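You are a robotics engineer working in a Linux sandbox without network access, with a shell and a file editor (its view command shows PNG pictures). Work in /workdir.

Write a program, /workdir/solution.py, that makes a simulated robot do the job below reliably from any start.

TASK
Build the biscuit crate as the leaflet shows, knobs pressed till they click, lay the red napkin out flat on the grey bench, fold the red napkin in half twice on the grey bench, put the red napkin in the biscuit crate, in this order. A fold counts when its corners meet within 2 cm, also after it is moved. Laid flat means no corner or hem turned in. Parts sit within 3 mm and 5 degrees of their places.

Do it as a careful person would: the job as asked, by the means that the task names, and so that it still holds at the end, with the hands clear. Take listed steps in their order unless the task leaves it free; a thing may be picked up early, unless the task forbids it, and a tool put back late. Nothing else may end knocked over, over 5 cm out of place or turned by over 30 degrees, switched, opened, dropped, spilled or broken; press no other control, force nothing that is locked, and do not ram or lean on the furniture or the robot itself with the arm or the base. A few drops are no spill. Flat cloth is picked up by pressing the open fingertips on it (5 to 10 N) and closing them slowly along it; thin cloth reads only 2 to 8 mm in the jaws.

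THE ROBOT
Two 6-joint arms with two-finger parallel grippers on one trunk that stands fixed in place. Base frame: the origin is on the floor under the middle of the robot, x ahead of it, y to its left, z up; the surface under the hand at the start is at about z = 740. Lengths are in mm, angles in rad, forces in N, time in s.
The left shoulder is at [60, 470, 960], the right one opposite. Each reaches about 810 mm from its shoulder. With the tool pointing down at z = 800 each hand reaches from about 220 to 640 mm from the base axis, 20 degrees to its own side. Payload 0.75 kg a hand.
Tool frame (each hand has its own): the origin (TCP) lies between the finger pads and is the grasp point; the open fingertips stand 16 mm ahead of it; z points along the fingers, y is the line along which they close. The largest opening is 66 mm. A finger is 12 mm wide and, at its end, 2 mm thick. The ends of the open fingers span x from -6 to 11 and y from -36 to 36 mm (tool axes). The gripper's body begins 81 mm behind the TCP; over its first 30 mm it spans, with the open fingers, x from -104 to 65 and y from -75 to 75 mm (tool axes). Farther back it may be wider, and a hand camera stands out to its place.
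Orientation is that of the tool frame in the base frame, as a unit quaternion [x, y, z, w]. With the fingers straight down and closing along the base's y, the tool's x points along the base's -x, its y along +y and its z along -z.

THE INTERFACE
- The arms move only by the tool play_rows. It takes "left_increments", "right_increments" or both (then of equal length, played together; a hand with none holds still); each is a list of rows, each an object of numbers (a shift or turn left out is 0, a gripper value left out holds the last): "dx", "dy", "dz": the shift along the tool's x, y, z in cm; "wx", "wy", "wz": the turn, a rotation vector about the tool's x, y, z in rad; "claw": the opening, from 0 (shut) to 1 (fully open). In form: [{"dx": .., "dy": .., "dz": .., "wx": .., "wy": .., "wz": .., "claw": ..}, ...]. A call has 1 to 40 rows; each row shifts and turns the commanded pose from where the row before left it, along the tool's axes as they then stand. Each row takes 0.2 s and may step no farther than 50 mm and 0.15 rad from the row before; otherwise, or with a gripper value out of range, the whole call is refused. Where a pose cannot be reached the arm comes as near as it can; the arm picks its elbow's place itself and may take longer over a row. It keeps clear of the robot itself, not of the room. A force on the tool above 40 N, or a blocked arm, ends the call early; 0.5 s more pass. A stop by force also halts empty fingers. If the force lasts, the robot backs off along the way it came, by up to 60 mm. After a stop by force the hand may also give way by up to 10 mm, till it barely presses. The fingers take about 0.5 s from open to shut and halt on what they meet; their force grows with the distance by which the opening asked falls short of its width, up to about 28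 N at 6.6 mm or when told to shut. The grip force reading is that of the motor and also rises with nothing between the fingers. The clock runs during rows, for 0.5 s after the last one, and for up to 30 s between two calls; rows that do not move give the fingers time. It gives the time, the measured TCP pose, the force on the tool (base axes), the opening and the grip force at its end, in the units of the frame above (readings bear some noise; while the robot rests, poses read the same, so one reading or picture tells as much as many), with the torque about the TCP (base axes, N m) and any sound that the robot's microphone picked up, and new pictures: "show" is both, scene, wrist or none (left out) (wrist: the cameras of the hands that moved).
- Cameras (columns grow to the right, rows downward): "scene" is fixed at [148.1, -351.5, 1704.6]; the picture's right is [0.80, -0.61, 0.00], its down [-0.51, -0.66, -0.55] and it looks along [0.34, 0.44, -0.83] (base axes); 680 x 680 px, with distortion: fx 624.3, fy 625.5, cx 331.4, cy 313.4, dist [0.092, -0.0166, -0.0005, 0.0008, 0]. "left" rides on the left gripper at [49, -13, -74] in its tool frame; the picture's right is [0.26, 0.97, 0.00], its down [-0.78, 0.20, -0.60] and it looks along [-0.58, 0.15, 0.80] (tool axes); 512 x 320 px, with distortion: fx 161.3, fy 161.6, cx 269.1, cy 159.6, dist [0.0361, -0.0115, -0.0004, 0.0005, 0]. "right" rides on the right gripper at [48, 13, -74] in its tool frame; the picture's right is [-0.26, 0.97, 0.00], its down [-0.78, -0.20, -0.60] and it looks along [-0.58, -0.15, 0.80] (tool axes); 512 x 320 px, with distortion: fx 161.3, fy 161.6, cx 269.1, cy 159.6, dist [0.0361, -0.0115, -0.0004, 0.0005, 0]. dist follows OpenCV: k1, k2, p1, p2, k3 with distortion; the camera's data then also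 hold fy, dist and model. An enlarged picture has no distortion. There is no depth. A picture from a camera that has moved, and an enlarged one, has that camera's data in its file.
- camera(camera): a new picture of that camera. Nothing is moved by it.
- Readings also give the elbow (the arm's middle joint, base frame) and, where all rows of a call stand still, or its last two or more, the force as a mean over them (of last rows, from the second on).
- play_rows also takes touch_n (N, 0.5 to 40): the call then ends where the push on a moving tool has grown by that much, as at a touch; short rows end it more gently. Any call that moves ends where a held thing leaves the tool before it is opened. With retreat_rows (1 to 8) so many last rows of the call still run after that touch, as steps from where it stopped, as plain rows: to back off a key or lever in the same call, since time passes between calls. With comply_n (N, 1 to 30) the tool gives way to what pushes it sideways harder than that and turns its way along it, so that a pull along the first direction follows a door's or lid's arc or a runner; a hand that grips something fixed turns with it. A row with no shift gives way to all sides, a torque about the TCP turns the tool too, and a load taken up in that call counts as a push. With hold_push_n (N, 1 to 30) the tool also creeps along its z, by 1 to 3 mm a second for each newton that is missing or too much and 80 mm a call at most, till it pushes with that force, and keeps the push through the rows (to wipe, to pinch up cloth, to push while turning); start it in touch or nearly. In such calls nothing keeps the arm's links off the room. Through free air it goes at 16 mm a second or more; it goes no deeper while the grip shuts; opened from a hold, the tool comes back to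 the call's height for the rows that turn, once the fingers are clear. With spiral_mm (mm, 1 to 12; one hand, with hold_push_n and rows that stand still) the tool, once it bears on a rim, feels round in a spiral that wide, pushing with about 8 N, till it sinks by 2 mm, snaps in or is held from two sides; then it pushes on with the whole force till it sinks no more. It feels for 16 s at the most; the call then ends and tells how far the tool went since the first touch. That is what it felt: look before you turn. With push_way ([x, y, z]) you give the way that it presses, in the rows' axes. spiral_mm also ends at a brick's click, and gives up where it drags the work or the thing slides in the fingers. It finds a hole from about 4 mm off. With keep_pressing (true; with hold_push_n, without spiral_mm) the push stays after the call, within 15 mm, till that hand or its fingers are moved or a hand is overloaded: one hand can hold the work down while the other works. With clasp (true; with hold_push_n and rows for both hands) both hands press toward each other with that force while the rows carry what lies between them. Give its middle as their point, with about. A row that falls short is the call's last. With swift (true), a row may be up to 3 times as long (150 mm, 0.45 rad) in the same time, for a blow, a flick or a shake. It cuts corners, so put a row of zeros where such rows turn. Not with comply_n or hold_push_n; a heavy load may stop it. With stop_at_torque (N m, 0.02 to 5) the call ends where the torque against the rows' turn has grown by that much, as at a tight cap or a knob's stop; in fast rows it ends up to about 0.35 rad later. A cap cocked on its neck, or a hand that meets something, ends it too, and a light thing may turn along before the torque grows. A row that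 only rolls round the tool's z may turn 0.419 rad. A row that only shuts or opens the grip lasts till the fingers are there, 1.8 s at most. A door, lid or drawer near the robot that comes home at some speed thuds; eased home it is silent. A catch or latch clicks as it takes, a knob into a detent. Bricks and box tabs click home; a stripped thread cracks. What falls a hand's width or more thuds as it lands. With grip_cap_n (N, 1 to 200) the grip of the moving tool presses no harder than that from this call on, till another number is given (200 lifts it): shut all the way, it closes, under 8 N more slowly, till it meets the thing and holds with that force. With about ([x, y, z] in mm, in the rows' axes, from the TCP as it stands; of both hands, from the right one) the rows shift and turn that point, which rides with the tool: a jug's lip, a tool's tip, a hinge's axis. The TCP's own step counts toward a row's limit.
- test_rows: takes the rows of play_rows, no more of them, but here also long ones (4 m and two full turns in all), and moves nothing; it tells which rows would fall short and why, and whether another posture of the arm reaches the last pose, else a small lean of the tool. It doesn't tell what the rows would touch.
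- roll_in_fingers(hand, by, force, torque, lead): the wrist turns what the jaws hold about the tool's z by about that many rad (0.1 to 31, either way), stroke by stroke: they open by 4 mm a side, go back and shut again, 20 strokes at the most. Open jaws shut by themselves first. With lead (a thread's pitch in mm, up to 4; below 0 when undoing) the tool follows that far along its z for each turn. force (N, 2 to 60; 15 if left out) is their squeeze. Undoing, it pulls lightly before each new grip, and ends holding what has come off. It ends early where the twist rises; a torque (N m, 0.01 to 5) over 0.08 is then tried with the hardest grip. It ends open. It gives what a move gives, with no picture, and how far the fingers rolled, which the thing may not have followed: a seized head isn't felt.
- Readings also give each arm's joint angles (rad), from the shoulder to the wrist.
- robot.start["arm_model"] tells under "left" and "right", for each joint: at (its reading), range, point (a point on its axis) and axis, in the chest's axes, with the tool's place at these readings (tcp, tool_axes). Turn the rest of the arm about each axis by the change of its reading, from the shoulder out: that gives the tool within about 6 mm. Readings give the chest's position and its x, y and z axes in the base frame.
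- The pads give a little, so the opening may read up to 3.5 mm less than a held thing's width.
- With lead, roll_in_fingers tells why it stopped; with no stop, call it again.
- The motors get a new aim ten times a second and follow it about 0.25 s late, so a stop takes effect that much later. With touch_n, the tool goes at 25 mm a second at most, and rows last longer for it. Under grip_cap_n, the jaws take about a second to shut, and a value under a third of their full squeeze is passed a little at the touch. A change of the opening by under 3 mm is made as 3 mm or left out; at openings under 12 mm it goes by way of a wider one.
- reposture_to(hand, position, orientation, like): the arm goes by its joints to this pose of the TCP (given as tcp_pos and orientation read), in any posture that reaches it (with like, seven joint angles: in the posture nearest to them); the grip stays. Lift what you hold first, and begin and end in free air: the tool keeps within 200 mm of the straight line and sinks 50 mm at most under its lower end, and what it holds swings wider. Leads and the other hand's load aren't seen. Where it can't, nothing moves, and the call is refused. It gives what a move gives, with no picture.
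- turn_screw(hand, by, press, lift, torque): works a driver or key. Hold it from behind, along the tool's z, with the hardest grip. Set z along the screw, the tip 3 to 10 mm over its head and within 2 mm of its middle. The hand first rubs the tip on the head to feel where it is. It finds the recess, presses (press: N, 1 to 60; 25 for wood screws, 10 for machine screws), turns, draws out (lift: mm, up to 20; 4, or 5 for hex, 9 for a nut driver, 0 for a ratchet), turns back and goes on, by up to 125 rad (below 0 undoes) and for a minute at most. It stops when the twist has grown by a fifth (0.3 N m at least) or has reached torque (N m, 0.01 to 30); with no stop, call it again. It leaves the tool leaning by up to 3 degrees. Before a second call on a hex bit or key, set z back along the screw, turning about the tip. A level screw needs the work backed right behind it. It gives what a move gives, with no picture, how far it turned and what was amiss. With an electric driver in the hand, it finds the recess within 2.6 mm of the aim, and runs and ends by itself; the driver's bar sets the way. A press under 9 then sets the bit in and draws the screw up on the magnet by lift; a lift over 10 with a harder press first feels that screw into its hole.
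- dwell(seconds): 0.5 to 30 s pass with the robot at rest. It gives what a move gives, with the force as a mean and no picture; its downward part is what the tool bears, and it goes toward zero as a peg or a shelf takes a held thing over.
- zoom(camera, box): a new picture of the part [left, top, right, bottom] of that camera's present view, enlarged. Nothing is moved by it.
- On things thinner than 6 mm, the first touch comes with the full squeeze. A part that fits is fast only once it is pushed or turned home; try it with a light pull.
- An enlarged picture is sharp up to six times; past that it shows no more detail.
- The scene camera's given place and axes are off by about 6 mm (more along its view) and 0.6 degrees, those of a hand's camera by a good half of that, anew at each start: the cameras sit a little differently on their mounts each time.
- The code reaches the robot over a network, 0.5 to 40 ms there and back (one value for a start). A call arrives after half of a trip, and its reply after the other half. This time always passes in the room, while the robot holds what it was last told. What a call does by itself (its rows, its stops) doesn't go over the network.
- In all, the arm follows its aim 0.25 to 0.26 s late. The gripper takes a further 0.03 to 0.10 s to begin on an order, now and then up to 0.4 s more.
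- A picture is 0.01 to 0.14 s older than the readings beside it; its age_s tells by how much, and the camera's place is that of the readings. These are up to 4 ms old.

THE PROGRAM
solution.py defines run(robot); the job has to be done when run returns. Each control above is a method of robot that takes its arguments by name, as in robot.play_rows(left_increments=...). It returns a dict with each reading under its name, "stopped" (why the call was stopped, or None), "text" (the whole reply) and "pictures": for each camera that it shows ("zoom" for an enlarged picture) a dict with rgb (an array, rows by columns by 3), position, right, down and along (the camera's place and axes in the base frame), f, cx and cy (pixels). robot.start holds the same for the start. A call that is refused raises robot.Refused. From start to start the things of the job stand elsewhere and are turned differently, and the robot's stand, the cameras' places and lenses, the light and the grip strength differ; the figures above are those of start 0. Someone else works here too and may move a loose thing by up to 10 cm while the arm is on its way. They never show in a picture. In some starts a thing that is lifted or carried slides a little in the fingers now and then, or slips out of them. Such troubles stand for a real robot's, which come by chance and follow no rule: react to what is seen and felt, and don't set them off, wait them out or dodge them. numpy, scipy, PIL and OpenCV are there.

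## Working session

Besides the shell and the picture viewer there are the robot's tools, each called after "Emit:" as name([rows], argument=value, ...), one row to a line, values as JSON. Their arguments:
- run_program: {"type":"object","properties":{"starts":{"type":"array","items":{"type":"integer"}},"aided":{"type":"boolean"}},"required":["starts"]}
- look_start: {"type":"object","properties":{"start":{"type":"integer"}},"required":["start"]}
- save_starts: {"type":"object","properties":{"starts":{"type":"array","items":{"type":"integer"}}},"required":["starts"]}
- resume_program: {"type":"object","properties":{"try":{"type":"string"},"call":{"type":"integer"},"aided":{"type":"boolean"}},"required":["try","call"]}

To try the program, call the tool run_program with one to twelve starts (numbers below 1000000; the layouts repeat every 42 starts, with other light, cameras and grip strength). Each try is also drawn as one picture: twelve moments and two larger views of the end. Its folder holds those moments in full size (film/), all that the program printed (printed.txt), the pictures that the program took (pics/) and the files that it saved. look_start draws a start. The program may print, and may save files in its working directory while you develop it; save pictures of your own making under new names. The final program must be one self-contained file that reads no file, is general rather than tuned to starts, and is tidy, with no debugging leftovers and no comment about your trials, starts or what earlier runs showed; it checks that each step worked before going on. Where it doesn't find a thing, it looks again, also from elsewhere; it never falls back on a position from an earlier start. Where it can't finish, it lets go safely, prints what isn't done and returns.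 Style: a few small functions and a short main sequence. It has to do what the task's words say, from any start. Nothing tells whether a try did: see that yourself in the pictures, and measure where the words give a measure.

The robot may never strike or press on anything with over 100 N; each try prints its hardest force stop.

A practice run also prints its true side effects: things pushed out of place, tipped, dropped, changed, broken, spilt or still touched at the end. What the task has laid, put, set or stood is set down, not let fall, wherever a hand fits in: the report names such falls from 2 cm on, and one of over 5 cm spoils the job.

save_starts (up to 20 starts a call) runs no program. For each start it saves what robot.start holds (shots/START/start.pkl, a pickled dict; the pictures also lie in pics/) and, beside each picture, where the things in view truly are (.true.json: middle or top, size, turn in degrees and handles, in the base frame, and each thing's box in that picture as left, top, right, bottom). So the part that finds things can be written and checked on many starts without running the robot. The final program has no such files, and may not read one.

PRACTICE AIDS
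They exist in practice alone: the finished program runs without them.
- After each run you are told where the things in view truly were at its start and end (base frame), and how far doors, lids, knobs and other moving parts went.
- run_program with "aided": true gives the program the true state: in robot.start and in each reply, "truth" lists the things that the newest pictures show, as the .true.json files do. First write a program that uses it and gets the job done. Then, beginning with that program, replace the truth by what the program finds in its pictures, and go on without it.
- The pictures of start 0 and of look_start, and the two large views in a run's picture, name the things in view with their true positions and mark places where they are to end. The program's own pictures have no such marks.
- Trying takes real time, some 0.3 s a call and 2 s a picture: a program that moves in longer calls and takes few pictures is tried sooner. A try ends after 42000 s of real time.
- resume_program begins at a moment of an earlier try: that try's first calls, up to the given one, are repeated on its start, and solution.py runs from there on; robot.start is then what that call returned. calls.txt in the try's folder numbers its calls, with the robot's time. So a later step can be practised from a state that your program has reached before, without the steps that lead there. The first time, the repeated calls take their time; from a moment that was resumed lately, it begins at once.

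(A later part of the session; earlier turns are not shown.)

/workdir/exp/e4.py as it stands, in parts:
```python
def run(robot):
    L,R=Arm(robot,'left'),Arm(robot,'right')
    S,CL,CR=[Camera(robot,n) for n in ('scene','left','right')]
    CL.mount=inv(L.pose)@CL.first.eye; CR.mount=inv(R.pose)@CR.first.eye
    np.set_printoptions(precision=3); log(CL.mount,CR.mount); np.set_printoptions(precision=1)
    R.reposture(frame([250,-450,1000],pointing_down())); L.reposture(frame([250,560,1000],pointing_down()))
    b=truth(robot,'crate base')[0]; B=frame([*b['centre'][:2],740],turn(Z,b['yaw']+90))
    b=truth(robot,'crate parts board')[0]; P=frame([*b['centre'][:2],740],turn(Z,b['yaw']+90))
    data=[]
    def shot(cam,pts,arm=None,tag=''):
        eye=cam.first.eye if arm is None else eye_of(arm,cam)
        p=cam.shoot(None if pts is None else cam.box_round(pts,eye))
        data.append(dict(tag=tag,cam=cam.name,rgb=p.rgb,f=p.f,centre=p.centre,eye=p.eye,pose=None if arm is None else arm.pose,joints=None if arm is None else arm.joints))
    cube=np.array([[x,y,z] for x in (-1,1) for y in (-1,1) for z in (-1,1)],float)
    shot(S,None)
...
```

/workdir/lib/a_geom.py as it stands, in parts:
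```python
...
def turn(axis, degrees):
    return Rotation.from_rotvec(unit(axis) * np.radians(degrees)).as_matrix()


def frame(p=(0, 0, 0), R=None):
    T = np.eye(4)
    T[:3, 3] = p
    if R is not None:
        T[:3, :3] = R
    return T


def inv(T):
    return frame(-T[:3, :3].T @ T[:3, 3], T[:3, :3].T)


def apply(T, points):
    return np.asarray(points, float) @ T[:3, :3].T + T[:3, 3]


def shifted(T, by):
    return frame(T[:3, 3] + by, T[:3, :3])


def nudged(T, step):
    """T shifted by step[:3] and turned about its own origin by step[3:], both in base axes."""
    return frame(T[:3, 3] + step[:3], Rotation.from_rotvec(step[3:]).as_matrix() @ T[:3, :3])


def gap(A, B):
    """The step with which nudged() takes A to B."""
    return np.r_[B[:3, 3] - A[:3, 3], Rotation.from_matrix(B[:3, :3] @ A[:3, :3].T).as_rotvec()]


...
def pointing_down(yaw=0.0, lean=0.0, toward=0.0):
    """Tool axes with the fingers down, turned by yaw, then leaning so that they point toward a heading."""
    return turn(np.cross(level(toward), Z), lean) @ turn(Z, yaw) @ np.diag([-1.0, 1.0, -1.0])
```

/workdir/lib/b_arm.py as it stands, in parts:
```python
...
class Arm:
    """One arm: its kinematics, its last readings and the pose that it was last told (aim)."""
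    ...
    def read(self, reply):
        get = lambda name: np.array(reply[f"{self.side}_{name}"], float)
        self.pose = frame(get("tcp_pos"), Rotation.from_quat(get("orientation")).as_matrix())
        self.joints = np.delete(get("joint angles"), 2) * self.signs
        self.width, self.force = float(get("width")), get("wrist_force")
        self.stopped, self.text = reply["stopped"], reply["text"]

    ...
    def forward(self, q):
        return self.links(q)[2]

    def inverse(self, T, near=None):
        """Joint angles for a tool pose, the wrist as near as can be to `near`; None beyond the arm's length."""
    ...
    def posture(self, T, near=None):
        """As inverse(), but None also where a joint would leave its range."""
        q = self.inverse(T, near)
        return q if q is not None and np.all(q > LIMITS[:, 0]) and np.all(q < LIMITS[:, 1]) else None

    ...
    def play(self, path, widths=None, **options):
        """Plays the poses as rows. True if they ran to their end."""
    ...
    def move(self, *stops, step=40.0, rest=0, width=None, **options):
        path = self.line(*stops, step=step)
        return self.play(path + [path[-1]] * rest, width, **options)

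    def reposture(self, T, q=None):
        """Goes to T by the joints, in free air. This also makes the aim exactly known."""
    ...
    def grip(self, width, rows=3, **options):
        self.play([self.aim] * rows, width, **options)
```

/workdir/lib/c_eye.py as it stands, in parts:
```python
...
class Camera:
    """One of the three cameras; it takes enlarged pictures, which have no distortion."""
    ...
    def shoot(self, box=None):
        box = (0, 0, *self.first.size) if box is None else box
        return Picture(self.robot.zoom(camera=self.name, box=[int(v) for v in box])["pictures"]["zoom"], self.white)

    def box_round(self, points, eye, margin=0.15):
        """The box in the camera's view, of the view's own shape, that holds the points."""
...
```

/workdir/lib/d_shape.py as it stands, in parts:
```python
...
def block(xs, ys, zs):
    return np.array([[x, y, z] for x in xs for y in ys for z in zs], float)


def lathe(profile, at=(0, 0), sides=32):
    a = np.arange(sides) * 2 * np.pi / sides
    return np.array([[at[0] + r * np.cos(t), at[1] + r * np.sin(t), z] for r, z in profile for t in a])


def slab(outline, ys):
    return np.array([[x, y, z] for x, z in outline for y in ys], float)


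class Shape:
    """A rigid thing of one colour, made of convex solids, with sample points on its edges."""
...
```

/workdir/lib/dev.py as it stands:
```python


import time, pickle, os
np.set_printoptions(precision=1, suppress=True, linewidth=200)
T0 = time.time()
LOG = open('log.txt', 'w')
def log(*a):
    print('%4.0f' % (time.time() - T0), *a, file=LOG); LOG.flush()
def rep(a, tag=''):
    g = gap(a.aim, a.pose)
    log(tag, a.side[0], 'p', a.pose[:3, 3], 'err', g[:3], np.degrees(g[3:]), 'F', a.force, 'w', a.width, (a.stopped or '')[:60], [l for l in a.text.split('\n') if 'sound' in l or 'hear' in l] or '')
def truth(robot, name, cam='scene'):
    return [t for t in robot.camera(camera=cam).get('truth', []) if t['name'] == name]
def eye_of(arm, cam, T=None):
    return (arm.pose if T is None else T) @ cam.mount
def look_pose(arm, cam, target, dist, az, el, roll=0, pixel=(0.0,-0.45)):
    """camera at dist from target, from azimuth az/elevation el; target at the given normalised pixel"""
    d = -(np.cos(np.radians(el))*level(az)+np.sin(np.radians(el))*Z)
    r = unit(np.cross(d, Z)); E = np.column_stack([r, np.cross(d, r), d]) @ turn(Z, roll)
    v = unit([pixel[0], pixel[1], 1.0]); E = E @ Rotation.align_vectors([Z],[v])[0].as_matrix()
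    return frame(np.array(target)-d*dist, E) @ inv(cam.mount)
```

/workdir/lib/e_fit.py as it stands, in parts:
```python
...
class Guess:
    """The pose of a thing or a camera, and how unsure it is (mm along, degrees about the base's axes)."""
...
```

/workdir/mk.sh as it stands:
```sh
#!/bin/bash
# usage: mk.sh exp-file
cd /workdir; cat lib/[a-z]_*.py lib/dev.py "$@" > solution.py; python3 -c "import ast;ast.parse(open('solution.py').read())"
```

View /workdir/tmp/m1.png

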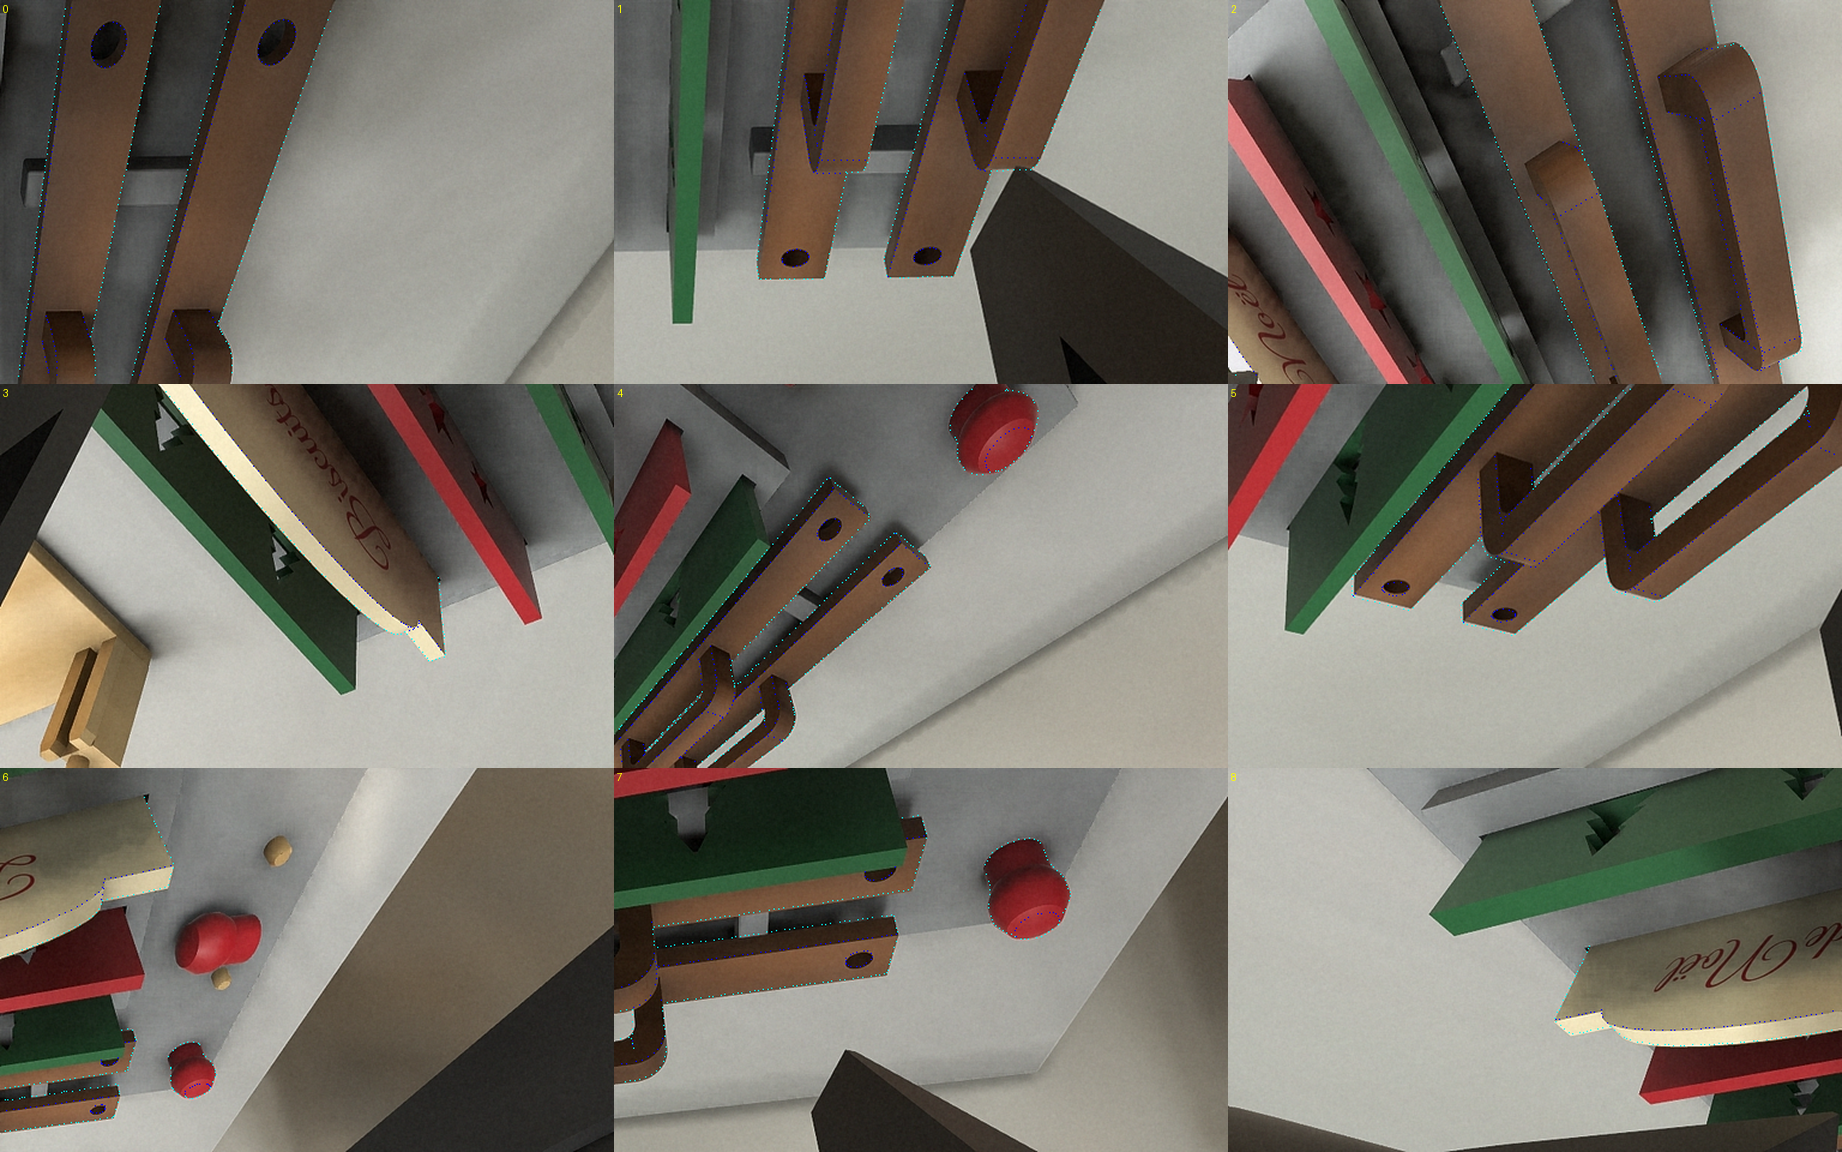

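```bash
cd /workdir; cat > lib/f_parts.py <<'EOF'


# ---------------------------------------------------------------- the parts of the crate

FLOOR, POST_TOP, PEG_TOP, PITCH = 8.0, 58.6, 77.6, 115.0     # heights over the bench; grooves and pegs lie at +-PITCH


def base_shape():
    plate = np.vstack([block([-125.5, 125.5], [-125.5, 125.5], [0, FLOOR]), block([-126, 126], [-126, 126], [0.5, 7.5])])
    ribs = [slab([(a, FLOOR), (b, FLOOR), (a, POST_TOP - 4), (b, POST_TOP - 4), (a + 1.5, POST_TOP), (b - 1.5, POST_TOP)],
                 [104, 110]) for a, b in ((104, 111.6), (118.4, 126))]
    post = [block([110, 126], [110, 126], [FLOOR, POST_TOP]), *ribs, *(rib[:, [1, 0, 2]] for rib in ribs),
            lathe([(3.9, POST_TOP), (3.9, PEG_TOP - 3), (2.8, PEG_TOP)], (PITCH, PITCH))]
    return Shape("wood", [plate] + [solid @ turn(Z, 90 * k).T for k in range(4) for solid in post])


def side_shape(colour):
    arch = slab([(90 * np.cos(a), 50 + 22 * np.sin(a)) for a in np.linspace(0, np.pi, 25)], [-3, 3])
    return Shape(colour, [block([-109, 109], [-3, 3], [0, 50])] + [arch] * (colour == "cream"))


def rail_shape():
    leg = [(46.8, 8), (37.3, 8), (37.3, 32)] + [(35.5 + 11.3 * np.cos(a), 30.7 + 11.3 * np.sin(a)) for a in np.linspace(0, np.pi / 2, 5)]
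    solids = [block([-126, 126], [-11, 11], [0, 8]), block([-37.5, 37.5], [-6, 6], [32, 42])]
    return Shape("brown", solids + [slab([(s * x, z) for x, z in leg], [-6, 6]) for s in (1, -1)],
                 holes=[(np.array([s * PITCH, 0, 8]), 4.35) for s in (1, -1)])


BASE, RAIL = base_shape(), rail_shape()
RED, CREAM, GREEN = map(side_shape, ("red", "cream", "green"))
KNOB = Shape("red", [lathe([(8.5, 0), (8.5, 8)]), lathe([(8.5, 8), (11, 16), (11, 21), (6.3, 28)])])
RACK = Shape("grey", [block([-121, 121], [-68, 68], [0, 11.5])])
EOF
cat >> lib/dev.py <<'EOF'
def setup(robot):
    L,R=Arm(robot,'left'),Arm(robot,'right')
    S,CL,CR=[Camera(robot,n) for n in ('scene','left','right')]
    CL.mount=inv(L.pose)@CL.first.eye; CR.mount=inv(R.pose)@CR.first.eye
    return L,R,S,CL,CR
def true_frame(t,z=740,dyaw=90):
    return frame([*t['centre'][:2],z],turn(Z,t['yaw']+dyaw))
EOF
cat > exp/e5.py <<'EOF'
def run(robot):
    L,R,S,CL,CR=setup(robot)
    R.reposture(frame([250,-450,1000],pointing_down()))
    B=true_frame(truth(robot,'crate base')[0])
    T=look_pose(L,CL,B[:3,3]+[0,0,30],220,150,60,180)
    L.reposture(T); L.grip(66,3); rep(L)
    crate=Guess(B,0,0,BASE)
    p=CL.shoot(); eye=Guess(p.eye,10,4); fit([(p,eye)],[crate],reaches=(30,30,20,12,6,3,1.5))
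    off=inv(p.eye)@eye.T
    box=CL.box_round(apply(B,block([-126,126],[-126,126],[0,80])),eye.T,0.05)
    q0=L.inverse(L.aim,L.joints); out=[]
    np.set_printoptions(precision=2)
    def meas(tag,qc):
        p=CL.shoot(box); e=Guess(p.eye@off,10,4); fit([(p,e)],[crate],reaches=(3,1.5,1,0.6))
        qr=L.inverse(L.pose,L.joints); qt=L.inverse(e.T@inv(p.eye)@L.pose,L.joints); qe=L.inverse(p.eye@inv(CL.mount),L.joints)
        out.append((tag,qc,qr,qt,qe,L.joints,L.force))
        log(tag,np.degrees(qc-q0),'read-cmd',np.degrees(qr-qc),'true-read',np.degrees(qt-qr),crate.matched)
    meas(-1,q0)
    for j in range(6):
        st=np.radians([0.2,0.3,0.3,0.4,0.4,0.4][j]); q=q0.copy()
        for s in [1]*7+[-1]*14+[1]*7:
            q=q.copy(); q[j]+=s*st
            L.play([L.forward(q)]*2); meas(j,q)
    for i in range(3):
        L.read(robot.dwell(seconds=3)); meas(9,q)
    pickle.dump(out,open('out.pkl','wb'))
EOF
./mk.sh exp/e5.py
```

```text
(no output)
```

Emit:
run_program(starts=[1,2,5], aided=true)

```text
start 1: the program ran to its end; ended at 185 s after 348 calls; force stops 0; side effects: none; picture: runs/011_start1/film.png
truly, at the start (base frame, mm): crate base middle [428.0, 26.0, 779.0], turned -88.0 degrees; green fir side middle [484.0, 419.0, 773.0], turned 4.0 degrees; red star side middle [487.0, 384.0, 773.0], turned 4.0 degrees; cream arched side middle [490.0, 350.0, 784.0], turned 4.0 degrees; green fir side middle [492.0, 315.0, 773.0], turned 4.0 degrees; handle rail middle [478.0, 500.0, 781.0], turned 4.0 degrees; handle rail middle [482.0, 457.0, 781.0], turned 4.0 degrees; red corner knob middle [303.0, 522.0, 751.0], turned 95.0 degrees; red corner knob middle [303.0, 435.0, 759.0], turned 140.0 degrees; red corner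 knob middle [284.0, 374.0, 751.0], turned 58.0 degrees; red corner knob middle [369.0, 271.0, 752.0], turned -51.0 degrees; red napkin middle [483.0, -229.0, 757.0], its own corners [[441.0, -255.0, 740.0], [388.0, -229.0, 757.0], [434.0, -199.0, 771.0], [572.0, -304.0, 741.0]], 25% lying open; grey bench top [645.0, 30.0, 740.0], turned 90.0 degrees; biscuit crate top [428.0, 26.0, 749.0], turned -88.0 degrees; crate parts board middle [461.0, 403.0, 750.0], turned -86.0 degrees
truly, at the end (base frame, mm): crate base middle [428.0, 26.0, 779.0], turned -88.0 degrees; green fir side middle [484.0, 419.0, 773.0], turned 4.0 degrees; red star side middle [487.0, 384.0, 773.0], turned 4.0 degrees; cream arched side middle [490.0, 350.0, 784.0], turned 4.0 degrees; green fir side middle [492.0, 315.0, 773.0], turned 4.0 degrees; handle rail middle [478.0, 500.0, 781.0], turned 4.0 degrees; handle rail middle [482.0, 457.0, 781.0], turned 4.0 degrees; red corner knob middle [303.0, 522.0, 751.0], turned 95.0 degrees; red corner knob middle [303.0, 435.0, 759.0], turned 140.0 degrees; red corner knob middle [284.0, 374.0, 751.0], turned 58.0 degrees; red corner knob middle [369.0, 271.0, 752.0], turned -51.0 degrees; red napkin middle [483.0, -229.0, 757.0], its own corners [[441.0, -255.0, 740.0], [388.0, -229.0, 757.0], [434.0, -199.0, 771.0], [572.0, -304.0, 741.0]], 25% lying open; grey bench top [645.0, 30.0, 740.0], turned 90.0 degrees; biscuit crate top [428.0, 26.0, 749.0], turned -88.0 degrees; crate parts board middle [461.0, 403.0, 750.0], turned -86.0 degrees; biscuit crate leaflet middle [792.0, 115.0, 873.0], turned -90.0 degrees

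start 2: the program ran to its end; ended at 178 s after 348 calls; force stops 0; side effects: none; picture: runs/011_start2/film.png
truly, at the start (base frame, mm): crate base middle [460.0, 90.0, 779.0], turned -100.0 degrees; green fir side middle [475.0, 405.0, 773.0], turned 0.0 degrees; red star side middle [475.0, 370.0, 773.0], turned 0.0 degrees; cream arched side middle [475.0, 335.0, 784.0], turned 0.0 degrees; green fir side middle [475.0, 300.0, 773.0], turned 0.0 degrees; handle rail middle [475.0, 486.0, 781.0], turned 0.0 degrees; handle rail middle [475.0, 443.0, 781.0], turned 0.0 degrees; red corner knob middle [286.0, 512.0, 751.0], turned 104.0 degrees; red corner knob middle [305.0, 384.0, 759.0], turned 51.0 degrees; red corner knob middle [274.0, 318.0, 751.0], turned -160.0 degrees; red corner knob middle [280.0, 243.0, 751.0], turned -152.0 degrees; red napkin middle [483.0, -229.0, 757.0], its own corners [[442.0, -255.0, 740.0], [388.0, -229.0, 757.0], [435.0, -199.0, 771.0], [572.0, -304.0, 741.0]], 25% lying open; grey bench top [645.0, 30.0, 740.0], turned 90.0 degrees; biscuit crate top [460.0, 90.0, 749.0], turned -100.0 degrees; crate parts board middle [450.0, 390.0, 750.0], turned -90.0 degrees
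truly, at the end (base frame, mm): crate base middle [460.0, 90.0, 779.0], turned -100.0 degrees; green fir side middle [475.0, 405.0, 773.0], turned 0.0 degrees; red star side middle [475.0, 370.0, 773.0], turned 0.0 degrees; cream arched side middle [475.0, 335.0, 784.0], turned 0.0 degrees; green fir side middle [475.0, 300.0, 773.0], turned 0.0 degrees; handle rail middle [475.0, 486.0, 781.0], turned 0.0 degrees; handle rail middle [475.0, 443.0, 781.0], turned 0.0 degrees; red corner knob middle [286.0, 512.0, 751.0], turned 104.0 degrees; red corner knob middle [305.0, 384.0, 759.0], turned 51.0 degrees; red corner knob middle [274.0, 318.0, 751.0], turned -160.0 degrees; red corner knob middle [280.0, 243.0, 751.0], turned -152.0 degrees; red napkin middle [483.0, -229.0, 757.0], its own corners [[442.0, -255.0, 740.0], [388.0, -229.0, 757.0], [435.0, -199.0, 771.0], [572.0, -304.0, 741.0]], 25% lying open; grey bench top [645.0, 30.0, 740.0], turned 90.0 degrees; biscuit crate top [460.0, 90.0, 749.0], turned -100.0 degrees; crate parts board middle [450.0, 390.0, 750.0], turned -90.0 degrees; biscuit crate leaflet middle [815.0, 66.0, 873.0], turned -90.0 degrees

start 5: the program ran to its end; ended at 178 s after 348 calls; force stops 0; side effects: none; picture: runs/011_start5/film.png
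truly, at the start (base frame, mm): crate base middle [435.0, 98.0, 779.0], turned -83.0 degrees; green fir side middle [469.0, 404.0, 773.0], turned 3.0 degrees; red star side middle [471.0, 369.0, 773.0], turned 3.0 degrees; cream arched side middle [473.0, 334.0, 784.0], turned 3.0 degrees; green fir side middle [475.0, 299.0, 773.0], turned 3.0 degrees; handle rail middle [465.0, 485.0, 781.0], turned 3.0 degrees; handle rail middle [467.0, 442.0, 781.0], turned 3.0 degrees; red corner knob middle [309.0, 509.0, 751.0], turned 95.0 degrees; red corner knob middle [305.0, 441.0, 759.0], turned -124.0 degrees; red corner knob middle [259.0, 345.0, 751.0], turned 161.0 degrees; red corner knob middle [330.0, 303.0, 759.0], turned -12.0 degrees; red napkin middle [483.0, -229.0, 757.0], its own corners [[441.0, -255.0, 740.0], [388.0, -229.0, 757.0], [434.0, -199.0, 771.0], [572.0, -304.0, 741.0]], 25% lying open; grey bench top [645.0, 30.0, 740.0], turned 90.0 degrees; biscuit crate top [435.0, 98.0, 749.0], turned -83.0 degrees; crate parts board middle [445.0, 387.0, 750.0], turned -87.0 degrees; biscuit crate leaflet middle [765.0, 154.0, 873.0], turned -85.0 degrees
truly, at the end (base frame, mm): crate base middle [435.0, 98.0, 779.0], turned -83.0 degrees; green fir side middle [469.0, 404.0, 773.0], turned 3.0 degrees; red star side middle [471.0, 369.0, 773.0], turned 3.0 degrees; cream arched side middle [473.0, 334.0, 784.0], turned 3.0 degrees; green fir side middle [475.0, 299.0, 773.0], turned 3.0 degrees; handle rail middle [465.0, 485.0, 781.0], turned 3.0 degrees; handle rail middle [467.0, 442.0, 781.0], turned 3.0 degrees; red corner knob middle [309.0, 509.0, 751.0], turned 95.0 degrees; red corner knob middle [305.0, 441.0, 759.0], turned -124.0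 degrees; red corner knob middle [259.0, 345.0, 751.0], turned 161.0 degrees; red corner knob middle [330.0, 303.0, 759.0], turned -12.0 degrees; red napkin middle [483.0, -229.0, 757.0], its own corners [[441.0, -255.0, 740.0], [388.0, -229.0, 757.0], [434.0, -199.0, 771.0], [572.0, -304.0, 741.0]], 25% lying open; grey bench top [645.0, 30.0, 740.0], turned 90.0 degrees; biscuit crate top [435.0, 98.0, 749.0], turned -83.0 degrees; crate parts board middle [445.0, 387.0, 750.0], turned -87.0 degrees; biscuit crate leaflet middle [765.0, 154.0, 873.0], turned -85.0 degrees
```

```bash
cd /workdir; cat > t5.py <<'EOF'
import pickle,numpy as np
np.set_printoptions(precision=2,suppress=True,linewidth=250)
for s in (1,2,5):
    o=pickle.load(open(f'runs/011_start{s}/out.pkl','rb'))
    print('start',s, np.degrees(o[0][1]), 'true-read',np.degrees(o[0][3]-o[0][2]))
    for j in range(6):
        r=[x for x in o if x[0]==j]
        print(j,'cmd ',np.degrees([x[1][j]-o[0][1][j] for x in r])) if s==1 else 0
        print(j,'read',np.degrees([x[2][j]-o[0][1][j] for x in r]))
        print(j,'t-r ',np.degrees([x[3][j]-x[4][j] for x in r]))
    print([np.degrees(x[2]-x[1]) for x in o[-4:]])
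EOF
python3 t5.py
```

```text
start 1 [-54.45  29.5   79.07   8.58  55.65 -13.4 ] true-read [ 0.56 -0.21  0.37 -1.44 -1.93 -2.52]
0 cmd  [ 0.2  0.4  0.6  0.8  1.   1.2  1.4  1.2  1.   0.8  0.6  0.4  0.2  0.  -0.2 -0.4 -0.6 -0.8 -1.  -1.2 -1.4 -1.2 -1.  -0.8 -0.6 -0.4 -0.2  0. ]
0 read [ 0.03  0.22  0.45  0.74  0.78  1.04  1.22  1.23  1.12  1.01  0.74  0.59  0.39  0.2   0.04 -0.24 -0.54 -0.72 -0.99 -1.12 -1.3  -1.3  -1.22 -0.99 -0.85 -0.49 -0.3  -0.23]
0 t-r  [0.54 0.56 0.38 0.59 0.59 0.59 0.62 0.55 0.52 0.62 0.62 0.54 0.55 0.65 0.48 0.57 0.54 0.53 0.51 0.48 0.52 0.53 0.49 0.55 0.48 0.5  0.51 0.5 ]
1 cmd  [ 0.3  0.6  0.9  1.2  1.5  1.8  2.1  1.8  1.5  1.2  0.9  0.6  0.3  0.  -0.3 -0.6 -0.9 -1.2 -1.5 -1.8 -2.1 -1.8 -1.5 -1.2 -0.9 -0.6 -0.3  0. ]
1 read [0.81 0.9  0.96 1.29 1.41 1.79 2.26 2.22 2.24 2.23 2.25 2.3  2.28 2.2  2.21 2.13 1.9  1.69 1.12 0.96 0.48 0.42 0.43 0.4  0.36 0.41 0.37 0.44]
1 t-r  [-0.21 -0.15 -0.11 -0.2  -0.22 -0.22 -0.25 -0.31 -0.34 -0.27 -0.24 -0.2  -0.17 -0.22 -0.11 -0.36 -0.35 -0.2  -0.23 -0.16 -0.18 -0.2  -0.15 -0.09 -0.14 -0.07 -0.19 -0.18]
2 cmd  [ 0.3  0.6  0.9  1.2  1.5  1.8  2.1  1.8  1.5  1.2  0.9  0.6  0.3  0.  -0.3 -0.6 -0.9 -1.2 -1.5 -1.8 -2.1 -1.8 -1.5 -1.2 -0.9 -0.6 -0.3  0. ]
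2 read [ 0.32  0.51  0.83  1.16  1.2   1.64  2.04  2.02  1.9   1.72  1.45  1.04  0.45  0.43  0.   -0.03 -0.32 -0.53 -1.15 -1.25 -1.24 -1.26 -1.26 -1.17 -1.19 -0.66 -0.59 -0.1 ]
2 t-r  [0.25 0.46 0.22 0.22 0.27 0.56 0.41 0.36 0.53 0.34 0.43 0.16 0.32 0.36 0.11 0.08 0.36 0.18 0.15 0.36 0.45 0.3  0.26 0.2  0.4  0.13 0.01 0.31]
3 cmd  [ 0.4  0.8  1.2  1.6  2.   2.4  2.8  2.4  2.   1.6  1.2  0.8  0.4  0.  -0.4 -0.8 -1.2 -1.6 -2.  -2.4 -2.8 -2.4 -2.  -1.6 -1.2 -0.8 -0.4  0. ]
3 read [-0.11  0.58  1.06  1.16  1.74  2.16  2.76  2.57  2.02  1.65  1.37  0.84  0.6   0.19 -0.17 -0.71 -0.99 -1.35 -1.81 -2.12 -2.45 -2.56 -2.4  -1.67 -1.51 -0.86 -0.68 -0.1 ]
3 t-r  [-1.37 -1.56 -1.38 -1.31 -1.45 -1.48 -1.54 -1.46 -1.46 -1.58 -1.37 -1.37 -1.34 -1.52 -1.33 -1.37 -1.23 -1.33 -1.29 -1.4  -1.24 -1.32 -1.37 -1.47 -1.31 -1.29 -1.55 -1.51]
4 cmd  [ 0.4  0.8  1.2  1.6  2.   2.4  2.8  2.4  2.   1.6  1.2  0.8  0.4 -0.  -0.4 -0.8 -1.2 -1.6 -2.  -2.4 -2.8 -2.4 -2.  -1.6 -1.2 -0.8 -0.4 -0. ]
4 read [-0.2   0.42  0.94  1.05  1.66  2.43  2.43  2.4   2.51  2.    1.77  1.1   0.75  0.4   0.02 -0.28 -0.7  -1.16 -1.68 -2.17 -2.74 -2.54 -2.31 -1.45 -1.23 -1.3  -0.65  0.  ]
4 t-r  [-1.87 -1.99 -2.05 -2.   -1.93 -1.95 -1.97 -2.07 -2.03 -1.91 -1.78 -1.93 -1.75 -1.82 -1.69 -1.7  -1.76 -1.91 -1.72 -1.9  -2.   -1.78 -1.87 -1.86 -1.84 -1.85 -1.8  -1.85]
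5 cmd  [ 0.4  0.8  1.2  1.6  2.   2.4  2.8  2.4  2.   1.6  1.2  0.8  0.4  0.  -0.4 -0.8 -1.2 -1.6 -2.  -2.4 -2.8 -2.4 -2.  -1.6 -1.2 -0.8 -0.4  0. ]
5 read [-0.05  0.27  0.41  1.11  1.3   2.08  1.98  2.13  2.27  2.11  1.4   1.19  0.99  0.11  0.12 -0.29 -0.81 -0.89 -1.86 -1.79 -2.65 -2.81 -2.52 -1.62 -1.22 -0.91 -0.88 -0.15]
5 t-r  [-2.74 -2.63 -2.54 -2.7  -2.85 -2.69 -2.84 -2.79 -2.62 -2.68 -2.49 -2.31 -2.65 -2.63 -2.56 -2.61 -2.71 -2.63 -2.63 -2.59 -2.51 -2.68 -2.59 -2.75 -2.51 -2.56 -2.69 -2.57]
[array([-0.02,  1.21,  0.13,  0.12,  0.22, -0.15]), array([-0.03,  1.24,  0.07,  0.12,  0.25, -0.16]), array([-0.04,  1.28,  0.02,  0.12,  0.27, -0.18]), array([-0.07,  1.21,  0.16,  0.2 ,  0.11, -0.15])]
start 2 [-46.46  24.11  88.03   6.19  51.05  -4.92] true-read [ 1.15 -0.51  0.3  -0.98  2.56  0.12]
0 read [ 0.14  0.19  0.33  0.61  0.68  0.88  1.02  1.08  1.08  1.04  0.83  0.49  0.29  0.25 -0.01 -0.24 -0.58 -0.71 -0.7  -0.99 -1.28 -1.29 -1.05 -0.91 -0.67 -0.4  -0.23 -0.17]
0 t-r  [1.13 1.13 1.11 1.1  1.06 1.05 1.07 1.04 1.05 0.99 1.06 1.1  1.03 1.04 1.14 1.06 1.05 1.07 1.11 1.12 1.14 1.14 1.01 1.04 1.07 1.08 1.1  1.08]
1 read [0.76 0.83 1.14 1.54 1.61 2.22 2.33 2.34 2.31 2.31 2.32 2.33 2.3  2.23 2.06 1.94 1.54 1.27 0.88 0.71 0.39 0.32 0.31 0.34 0.25 0.3  0.31 0.45]
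1 t-r  [-0.45 -0.48 -0.43 -0.41 -0.47 -0.43 -0.36 -0.52 -0.44 -0.47 -0.42 -0.42 -0.49 -0.54 -0.54 -0.36 -0.34 -0.33 -0.41 -0.46 -0.36 -0.37 -0.35 -0.31 -0.4  -0.32 -0.25 -0.4 ]
2 read [ 0.29  0.42  1.16  1.25  1.37  1.81  2.14  1.99  1.96  1.68  1.4   1.27  0.63  0.61  0.25 -0.02 -0.15 -0.47 -0.73 -1.04 -1.39 -1.44 -1.28 -1.22 -0.94 -0.79 -0.24 -0.28]
2 t-r  [-0.04  0.03  0.32  0.36  0.14  0.33  0.21  0.33  0.14  0.25  0.21  0.12 -0.05 -0.02  0.   -0.03 -0.1   0.04  0.11  0.19 -0.09 -0.19 -0.04 -0.06  0.12 -0.01  0.02  0.07]
3 read [ 0.07  0.47  0.91  1.22  2.32  2.41  2.46  2.62  2.21  1.95  1.03  0.94  0.32  0.29 -0.52 -0.76 -0.82 -1.32 -2.05 -2.09 -2.78 -2.71 -2.2  -1.89 -1.65 -0.57 -0.59 -0.51]
3 t-r  [-0.62 -0.79 -0.73 -0.65 -0.81 -0.63 -0.82 -0.69 -0.65 -0.71 -0.75 -0.72 -0.81 -0.77 -0.89 -0.8  -0.83 -0.68 -0.71 -0.69 -0.73 -0.78 -0.82 -0.86 -0.79 -0.67 -0.81 -0.89]
4 read [ 0.48  0.61  1.01  1.27  1.79  2.42  2.39  2.52  2.4   1.79  1.82  1.26  1.17  0.34 -0.35 -0.72 -0.69 -1.2  -1.74 -1.91 -2.77 -2.7  -2.05 -1.52 -1.4  -1.34 -0.74 -0.03]
4 t-r  [2.62 2.65 2.6  2.71 2.74 2.67 2.52 2.67 2.53 2.58 2.68 2.94 2.94 2.73 2.81 2.65 2.64 2.66 2.78 2.73 2.67 2.63 2.85 2.67 2.75 2.83 2.77 2.87]
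5 read [ 0.2   0.67  0.94  1.48  1.56  2.63  2.63  2.63  2.22  1.62  1.32  0.84  0.83  0.14 -0.27 -0.53 -1.12 -1.29 -1.84 -2.14 -2.61 -2.55 -1.99 -1.94 -1.94 -1.33 -0.9  -0.42]
5 t-r  [-0.06 -0.14  0.13 -0.01  0.11  0.06  0.04  0.02  0.09 -0.16  0.02 -0.03 -0.12  0.01  0.12  0.06 -0.32  0.11 -0.26  0.04 -0.08  0.03  0.09  0.2   0.19 -0.09 -0.15  0.07]
[array([ 0.01,  1.09,  0.16,  0.06,  0.26, -0.42]), array([-0.05,  1.12,  0.24,  0.07, -0.11, -0.36]), array([-0.05,  1.11,  0.33,  0.08, -0.19, -0.36]), array([ 0.03,  1.13,  0.3 , -0.14, -0.15, -0.17])]
start 5 [-48.18  19.89  94.75   7.14  48.64  -7.19] true-read [-0.13 -1.56  0.98 -0.65  0.45 -4.53]
0 read [ 0.08  0.33  0.57  0.8   0.97  1.02  1.3   1.3   1.11  0.86  0.57  0.43  0.4   0.22 -0.02 -0.32 -0.42 -0.55 -0.83 -1.09 -1.18 -1.19 -1.03 -0.94 -0.84 -0.66 -0.34 -0.17]
0 t-r  [-0.17 -0.14 -0.12 -0.12 -0.08 -0.13 -0.13 -0.12 -0.14 -0.17 -0.04 -0.2  -0.21 -0.18 -0.15 -0.11 -0.15 -0.08 -0.06 -0.03 -0.11 -0.19 -0.07 -0.11 -0.14 -0.22 -0.14 -0.15]
1 read [0.63 0.87 0.95 1.4  1.7  1.97 2.51 2.46 2.45 2.44 2.48 2.42 2.44 2.36 2.15 1.88 1.66 1.3  1.03 0.59 0.56 0.49 0.42 0.38 0.39 0.38 0.38 0.39]
1 t-r  [-1.57 -1.54 -1.53 -1.63 -1.63 -1.53 -1.52 -1.57 -1.49 -1.55 -1.5  -1.6  -1.53 -1.62 -1.54 -1.45 -1.55 -1.49 -1.5  -1.53 -1.48 -1.45 -1.47 -1.58 -1.49 -1.52 -1.48 -1.54]
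2 read [ 0.35  0.49  0.76  0.91  1.64  1.5   2.24  2.26  2.15  1.94  1.61  1.03  1.04  0.51  0.37 -0.06 -0.4  -0.67 -0.81 -1.17 -1.67 -1.57 -1.46 -1.44 -1.04 -0.65 -0.26  0.21]
2 t-r  [1.02 0.86 0.94 1.01 0.93 0.69 1.03 0.95 1.   0.99 0.93 0.94 0.91 0.74 0.62 0.99 1.06 1.02 0.84 0.74 0.88 1.03 0.78 0.71 0.93 1.02 0.93 0.96]
3 read [ 0.03  0.58  1.07  1.39  1.52  2.02  2.55  2.25  2.25  1.43  1.43  0.88  0.49  0.52 -0.28 -0.84 -0.91 -1.76 -1.76 -2.36 -2.35 -2.35 -2.05 -1.79 -1.28 -0.63 -0.4  -0.4 ]
3 t-r  [-0.54 -0.5  -0.48 -0.6  -0.65 -0.91 -0.6  -0.65 -0.6  -0.82 -0.78 -0.65 -0.5  -0.46 -0.78 -0.48 -0.6  -0.58 -0.58 -0.65 -0.53 -0.63 -0.62 -0.64 -0.64 -0.55 -0.64 -0.77]
4 read [ 0.24  0.65  1.24  1.24  1.81  2.17  2.98  2.74  2.59  1.87  1.73  0.87  0.81  0.3  -0.32 -0.32 -0.47 -1.21 -1.54 -2.15 -2.48 -2.33 -2.29 -1.58 -1.53 -0.92  0.01  0.01]
4 t-r  [0.62 0.49 0.46 0.53 0.75 0.4  0.69 0.62 0.61 0.45 0.56 0.4  0.65 0.65 0.56 0.47 0.74 0.33 0.46 0.56 0.41 0.49 0.4  0.66 0.59 0.55 0.54 0.59]
5 read [ 0.16  0.28  0.53  1.1   1.08  1.87  2.63  2.64  2.46  1.92  1.49  1.1   0.88  0.3  -0.13 -0.45 -0.74 -1.38 -1.81 -2.02 -2.69 -2.49 -1.63 -2.   -1.75 -1.01 -0.72 -0.15]
5 t-r  [-4.71 -4.53 -4.46 -4.71 -4.69 -4.78 -4.57 -4.57 -4.67 -4.53 -4.63 -4.69 -4.6  -4.45 -4.65 -4.65 -4.72 -4.71 -4.73 -4.74 -4.9  -4.71 -4.46 -4.89 -4.57 -4.54 -4.64 -4.67]
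[array([ 0.03,  1.  ,  0.27, -0.23,  0.  , -0.15]), array([ 0.06,  1.02,  0.2 , -0.25,  0.05, -0.1 ]), array([ 0.13,  0.99,  0.24, -0.4 , -0.02,  0.05]), array([ 0.14,  0.98,  0.22, -0.38,  0.02, -0.1 ])]
```

```bash
cd /workdir; cat > exp/e6.py <<'EOF'
def run(robot):
    L,R,S,CL,CR=setup(robot)
    R.reposture(frame([250,-450,1000],pointing_down())); L.reposture(frame([250,560,1000],pointing_down()))
    B=true_frame(truth(robot,'crate base')[0])
    cube=block([-126,126],[-126,126],[0,80])
    crate=Guess(B,0.3,0,BASE,yaw=0.5,height=0); se=Guess(S.first.eye,6,0.6)
    fit([(S.shoot(S.box_round(apply(B,cube),se.T)),se)],[crate],reaches=(25,12,6,3,1.5,1))
    crate=Guess(crate.T,0,0,BASE); log(gap(B,crate.T))
    rng=np.random.default_rng(0); out=[]
    np.set_printoptions(precision=2)
    for arm,cam,az0 in ((L,CL,130),(R,CR,-125)):
        off=np.eye(4); n=0
        for tries in range(2000):
            T=look_pose(arm,cam,B[:3,3]+[0,0,30],rng.uniform(200,380),az0+rng.uniform(-50,50),rng.uniform(45,88),180+rng.uniform(-70,70)*(n>0),(rng.uniform(-.4,.4)*(n>0),-0.5))
            q=arm.posture(T)
            if q is None or T[2,3]<880 or q[2]<0.6: continue
            arm.reposture(T); arm.grip(66,1); e0=arm.inverse(arm.pose,arm.joints)-q
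            s=1 if n%2 else -1
            q2=q+s*np.radians([2,3.5,-3,2,2,2])*[1,1,1,1,1,1]
            if s>0 and arm.forward(q2)[2,3]<860: s=-1; q2=q+s*np.radians([2,3.5,-3,2,2,2])
            try: arm.move(arm.forward(q2),step=10,rest=2)
            except Failed: continue
            p=cam.shoot(); e=Guess(p.eye@off,10,4); fit([(p,e)],[crate],reaches=(30,30,20,12,6,3,1.5))
            P=[p]+[cam.shoot(cam.box_round(apply(B,block([x-50,x+50],[y-50,y+50],[0,80])),e.T,0)) for x in (-100,100) for y in (-100,100)]
            fit([(k,e) for k in P],[crate],reaches=(3,1.5,1,0.6))
            if n==0: off=inv(p.eye)@e.T
            qe=arm.inverse(P[2].eye@inv(cam.mount),arm.joints); qr=arm.inverse(arm.pose,arm.joints)
            out.append(dict(side=arm.side,q=qe,qc=q2,qr=qr,s=s,T=e.T,doubt=e.doubt,mount=cam.mount,shoulder=arm.shoulder,m=(crate.matched,crate.seen),force=arm.force))
            log(arm.side,s,np.degrees(q2),'e0',np.degrees(e0),'e',np.degrees(qr-q2),crate.matched,crate.seen)
            n+=1
            if n==16: break
        arm.reposture(frame([250,-450 if arm is R else 560,1000],pointing_down()))
    pickle.dump(out,open('out.pkl','wb'))
    c=B[:3,3]
    down=pointing_down(0,15,-50)@np.eye(3)
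    down=pointing_down(-50,15,-50)
    L.reposture(frame(c+[0,0,160],down)); L.move(frame(c+[0,0,40],down),step=15); rep(L)
    L.move(frame(c+[0,0,10],down),step=5,touch_n=8); rep(L)
    L.move(shifted(L.aim,[0,0,-4]),step=2,rest=2); rep(L)
    L.move(shifted(L.aim,[-50,-40,0]),step=5,rest=2); rep(L)
    log(truth(robot,'crate base'))
    L.move(nudged(L.aim,np.array([0,0,0,0,0,0.3])),step=5,rest=2); rep(L)
    L.move(shifted(L.aim,[0,0,150]),step=20); rep(L)
    log(truth(robot,'crate base'))
EOF
./mk.sh exp/e6.py
```

```text
(no output)
```

Emit:
run_program(starts=[2,5,0], aided=true)

```text
start 2: the program ran to its end; ended at 166 s after 271 calls; force stops 0; side effects: none; picture: runs/012_start2/film.png
truly, at the start (base frame, mm): crate base middle [460.0, 90.0, 779.0], turned -100.0 degrees; green fir side middle [475.0, 405.0, 773.0], turned 0.0 degrees; red star side middle [475.0, 370.0, 773.0], turned 0.0 degrees; cream arched side middle [475.0, 335.0, 784.0], turned 0.0 degrees; green fir side middle [475.0, 300.0, 773.0], turned 0.0 degrees; handle rail middle [475.0, 486.0, 781.0], turned 0.0 degrees; handle rail middle [475.0, 443.0, 781.0], turned 0.0 degrees; red corner knob middle [286.0, 512.0, 751.0], turned 104.0 degrees; red corner knob middle [305.0, 384.0, 759.0], turned 51.0 degrees; red corner knob middle [274.0, 318.0, 751.0], turned -160.0 degrees; red corner knob middle [280.0, 243.0, 751.0], turned -152.0 degrees; red napkin middle [483.0, -229.0, 757.0], its own corners [[442.0, -255.0, 740.0], [388.0, -229.0, 757.0], [435.0, -199.0, 771.0], [572.0, -304.0, 741.0]], 25% lying open; grey bench top [645.0, 30.0, 740.0], turned 90.0 degrees; biscuit crate top [460.0, 90.0, 749.0], turned -100.0 degrees; crate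 parts board middle [450.0, 390.0, 750.0], turned -90.0 degrees
truly, at the end (base frame, mm): crate base middle [458.0, 89.0, 779.0], turned -100.0 degrees; green fir side middle [475.0, 405.0, 773.0], turned 0.0 degrees; red star side middle [475.0, 370.0, 773.0], turned 0.0 degrees; cream arched side middle [475.0, 335.0, 784.0], turned 0.0 degrees; green fir side middle [475.0, 300.0, 773.0], turned 0.0 degrees; handle rail middle [475.0, 486.0, 781.0], turned 0.0 degrees; handle rail middle [475.0, 443.0, 781.0], turned 0.0 degrees; red corner knob middle [286.0, 512.0, 751.0], turned 104.0 degrees; red corner knob middle [305.0, 384.0, 759.0], turned 51.0 degrees; red corner knob middle [274.0, 318.0, 751.0], turned -160.0 degrees; red corner knob middle [280.0, 243.0, 751.0], turned -152.0 degrees; red napkin middle [483.0, -229.0, 757.0], its own corners [[442.0, -255.0, 740.0], [388.0, -229.0, 757.0], [435.0, -199.0, 771.0], [572.0, -304.0, 741.0]], 25% lying open; grey bench top [645.0, 30.0, 740.0], turned 90.0 degrees; biscuit crate top [458.0, 89.0, 749.0], turned -100.0 degrees; crate parts board middle [450.0, 390.0, 750.0], turned -90.0 degrees; biscuit crate leaflet middle [815.0, 66.0, 873.0], turned -90.0 degrees

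start 5: the program ran to its end; ended at 164 s after 271 calls; force stops 0; side effects: none; picture: runs/012_start5/film.png
truly, at the start (base frame, mm): crate base middle [435.0, 98.0, 779.0], turned -83.0 degrees; green fir side middle [469.0, 404.0, 773.0], turned 3.0 degrees; red star side middle [471.0, 369.0, 773.0], turned 3.0 degrees; cream arched side middle [473.0, 334.0, 784.0], turned 3.0 degrees; green fir side middle [475.0, 299.0, 773.0], turned 3.0 degrees; handle rail middle [465.0, 485.0, 781.0], turned 3.0 degrees; handle rail middle [467.0, 442.0, 781.0], turned 3.0 degrees; red corner knob middle [309.0, 509.0, 751.0], turned 95.0 degrees; red corner knob middle [305.0, 441.0, 759.0], turned -124.0 degrees; red corner knob middle [259.0, 345.0, 751.0], turned 161.0 degrees; red corner knob middle [330.0, 303.0, 759.0], turned -12.0 degrees; red napkin middle [483.0, -229.0, 757.0], its own corners [[441.0, -255.0, 740.0], [388.0, -229.0, 757.0], [434.0, -199.0, 771.0], [572.0, -304.0, 741.0]], 25% lying open; grey bench top [645.0, 30.0, 740.0], turned 90.0 degrees; biscuit crate top [435.0, 98.0, 749.0], turned -83.0 degrees; crate parts board middle [445.0, 387.0, 750.0], turned -87.0 degrees; biscuit crate leaflet middle [765.0, 154.0, 873.0], turned -85.0 degrees
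truly, at the end (base frame, mm): crate base middle [432.0, 95.0, 779.0], turned -83.0 degrees; green fir side middle [469.0, 404.0, 773.0], turned 3.0 degrees; red star side middle [471.0, 369.0, 773.0], turned 3.0 degrees; cream arched side middle [473.0, 334.0, 784.0], turned 3.0 degrees; green fir side middle [475.0, 299.0, 773.0], turned 3.0 degrees; handle rail middle [465.0, 485.0, 781.0], turned 3.0 degrees; handle rail middle [467.0, 442.0, 781.0], turned 3.0 degrees; red corner knob middle [309.0, 509.0, 751.0], turned 95.0 degrees; red corner knob middle [305.0, 441.0, 759.0], turned -124.0 degrees; red corner knob middle [259.0, 345.0, 751.0], turned 161.0 degrees; red corner knob middle [330.0, 303.0, 759.0], turned -12.0 degrees; red napkin middle [483.0, -229.0, 757.0], its own corners [[441.0, -255.0, 740.0], [388.0, -229.0, 757.0], [434.0, -199.0, 771.0], [572.0, -304.0, 741.0]], 25% lying open; grey bench top [645.0, 30.0, 740.0], turned 90.0 degrees; biscuit crate top [432.0, 95.0, 749.0], turned -83.0 degrees; crate parts board middle [445.0, 387.0, 750.0], turned -87.0 degrees; biscuit crate leaflet middle [765.0, 154.0, 873.0], turned -85.0 degrees

start 0: the program ran to its end; ended at 166 s after 271 calls; force stops 0; side effects: none; picture: runs/012_start0/film.png
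truly, at the start (base frame, mm): crate base middle [485.0, 131.0, 779.0], turned -85.0 degrees; green fir side middle [483.0, 437.0, 773.0], turned 2.0 degrees; red star side middle [484.0, 402.0, 773.0], turned 2.0 degrees; cream arched side middle [485.0, 367.0, 784.0], turned 2.0 degrees; green fir side middle [486.0, 333.0, 773.0], turned 2.0 degrees; handle rail middle [481.0, 518.0, 781.0], turned 2.0 degrees; handle rail middle [482.0, 475.0, 781.0], turned 2.0 degrees; red corner knob middle [265.0, 328.0, 751.0], turned 56.0 degrees; red corner knob middle [301.0, 440.0, 759.0], turned 31.0 degrees; red corner knob middle [288.0, 263.0, 751.0], turned -155.0 degrees; red corner knob middle [348.0, 335.0, 759.0], turned -107.0 degrees; red napkin middle [483.0, -229.0, 757.0], its own corners [[441.0, -255.0, 740.0], [388.0, -229.0, 757.0], [434.0, -199.0, 771.0], [572.0, -304.0, 741.0]], 25% lying open; grey bench top [645.0, 30.0, 740.0], turned 90.0 degrees; biscuit crate top [485.0, 131.0, 749.0], turned -85.0 degrees; crate parts board middle [459.0, 422.0, 750.0], turned -88.0 degrees
truly, at the end (base frame, mm): crate base middle [483.0, 130.0, 779.0], turned -85.0 degrees; green fir side middle [483.0, 437.0, 773.0], turned 2.0 degrees; red star side middle [484.0, 402.0, 773.0], turned 2.0 degrees; cream arched side middle [485.0, 367.0, 784.0], turned 2.0 degrees; green fir side middle [486.0, 333.0, 773.0], turned 2.0 degrees; handle rail middle [481.0, 518.0, 781.0], turned 2.0 degrees; handle rail middle [482.0, 475.0, 781.0], turned 2.0 degrees; red corner knob middle [265.0, 328.0, 751.0], turned 56.0 degrees; red corner knob middle [301.0, 440.0, 759.0], turned 31.0 degrees; red corner knob middle [288.0, 263.0, 751.0], turned -155.0 degrees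; red corner knob middle [348.0, 335.0, 759.0], turned -107.0 degrees; red napkin middle [483.0, -229.0, 757.0], its own corners [[441.0, -255.0, 740.0], [388.0, -229.0, 757.0], [434.0, -199.0, 771.0], [572.0, -304.0, 741.0]], 25% lying open; grey bench top [645.0, 30.0, 740.0], turned 90.0 degrees; biscuit crate top [483.0, 130.0, 749.0], turned -85.0 degrees; crate parts board middle [459.0, 422.0, 750.0], turned -88.0 degrees; biscuit crate leaflet middle [800.0, 100.0, 873.0], turned -89.0 degrees
```

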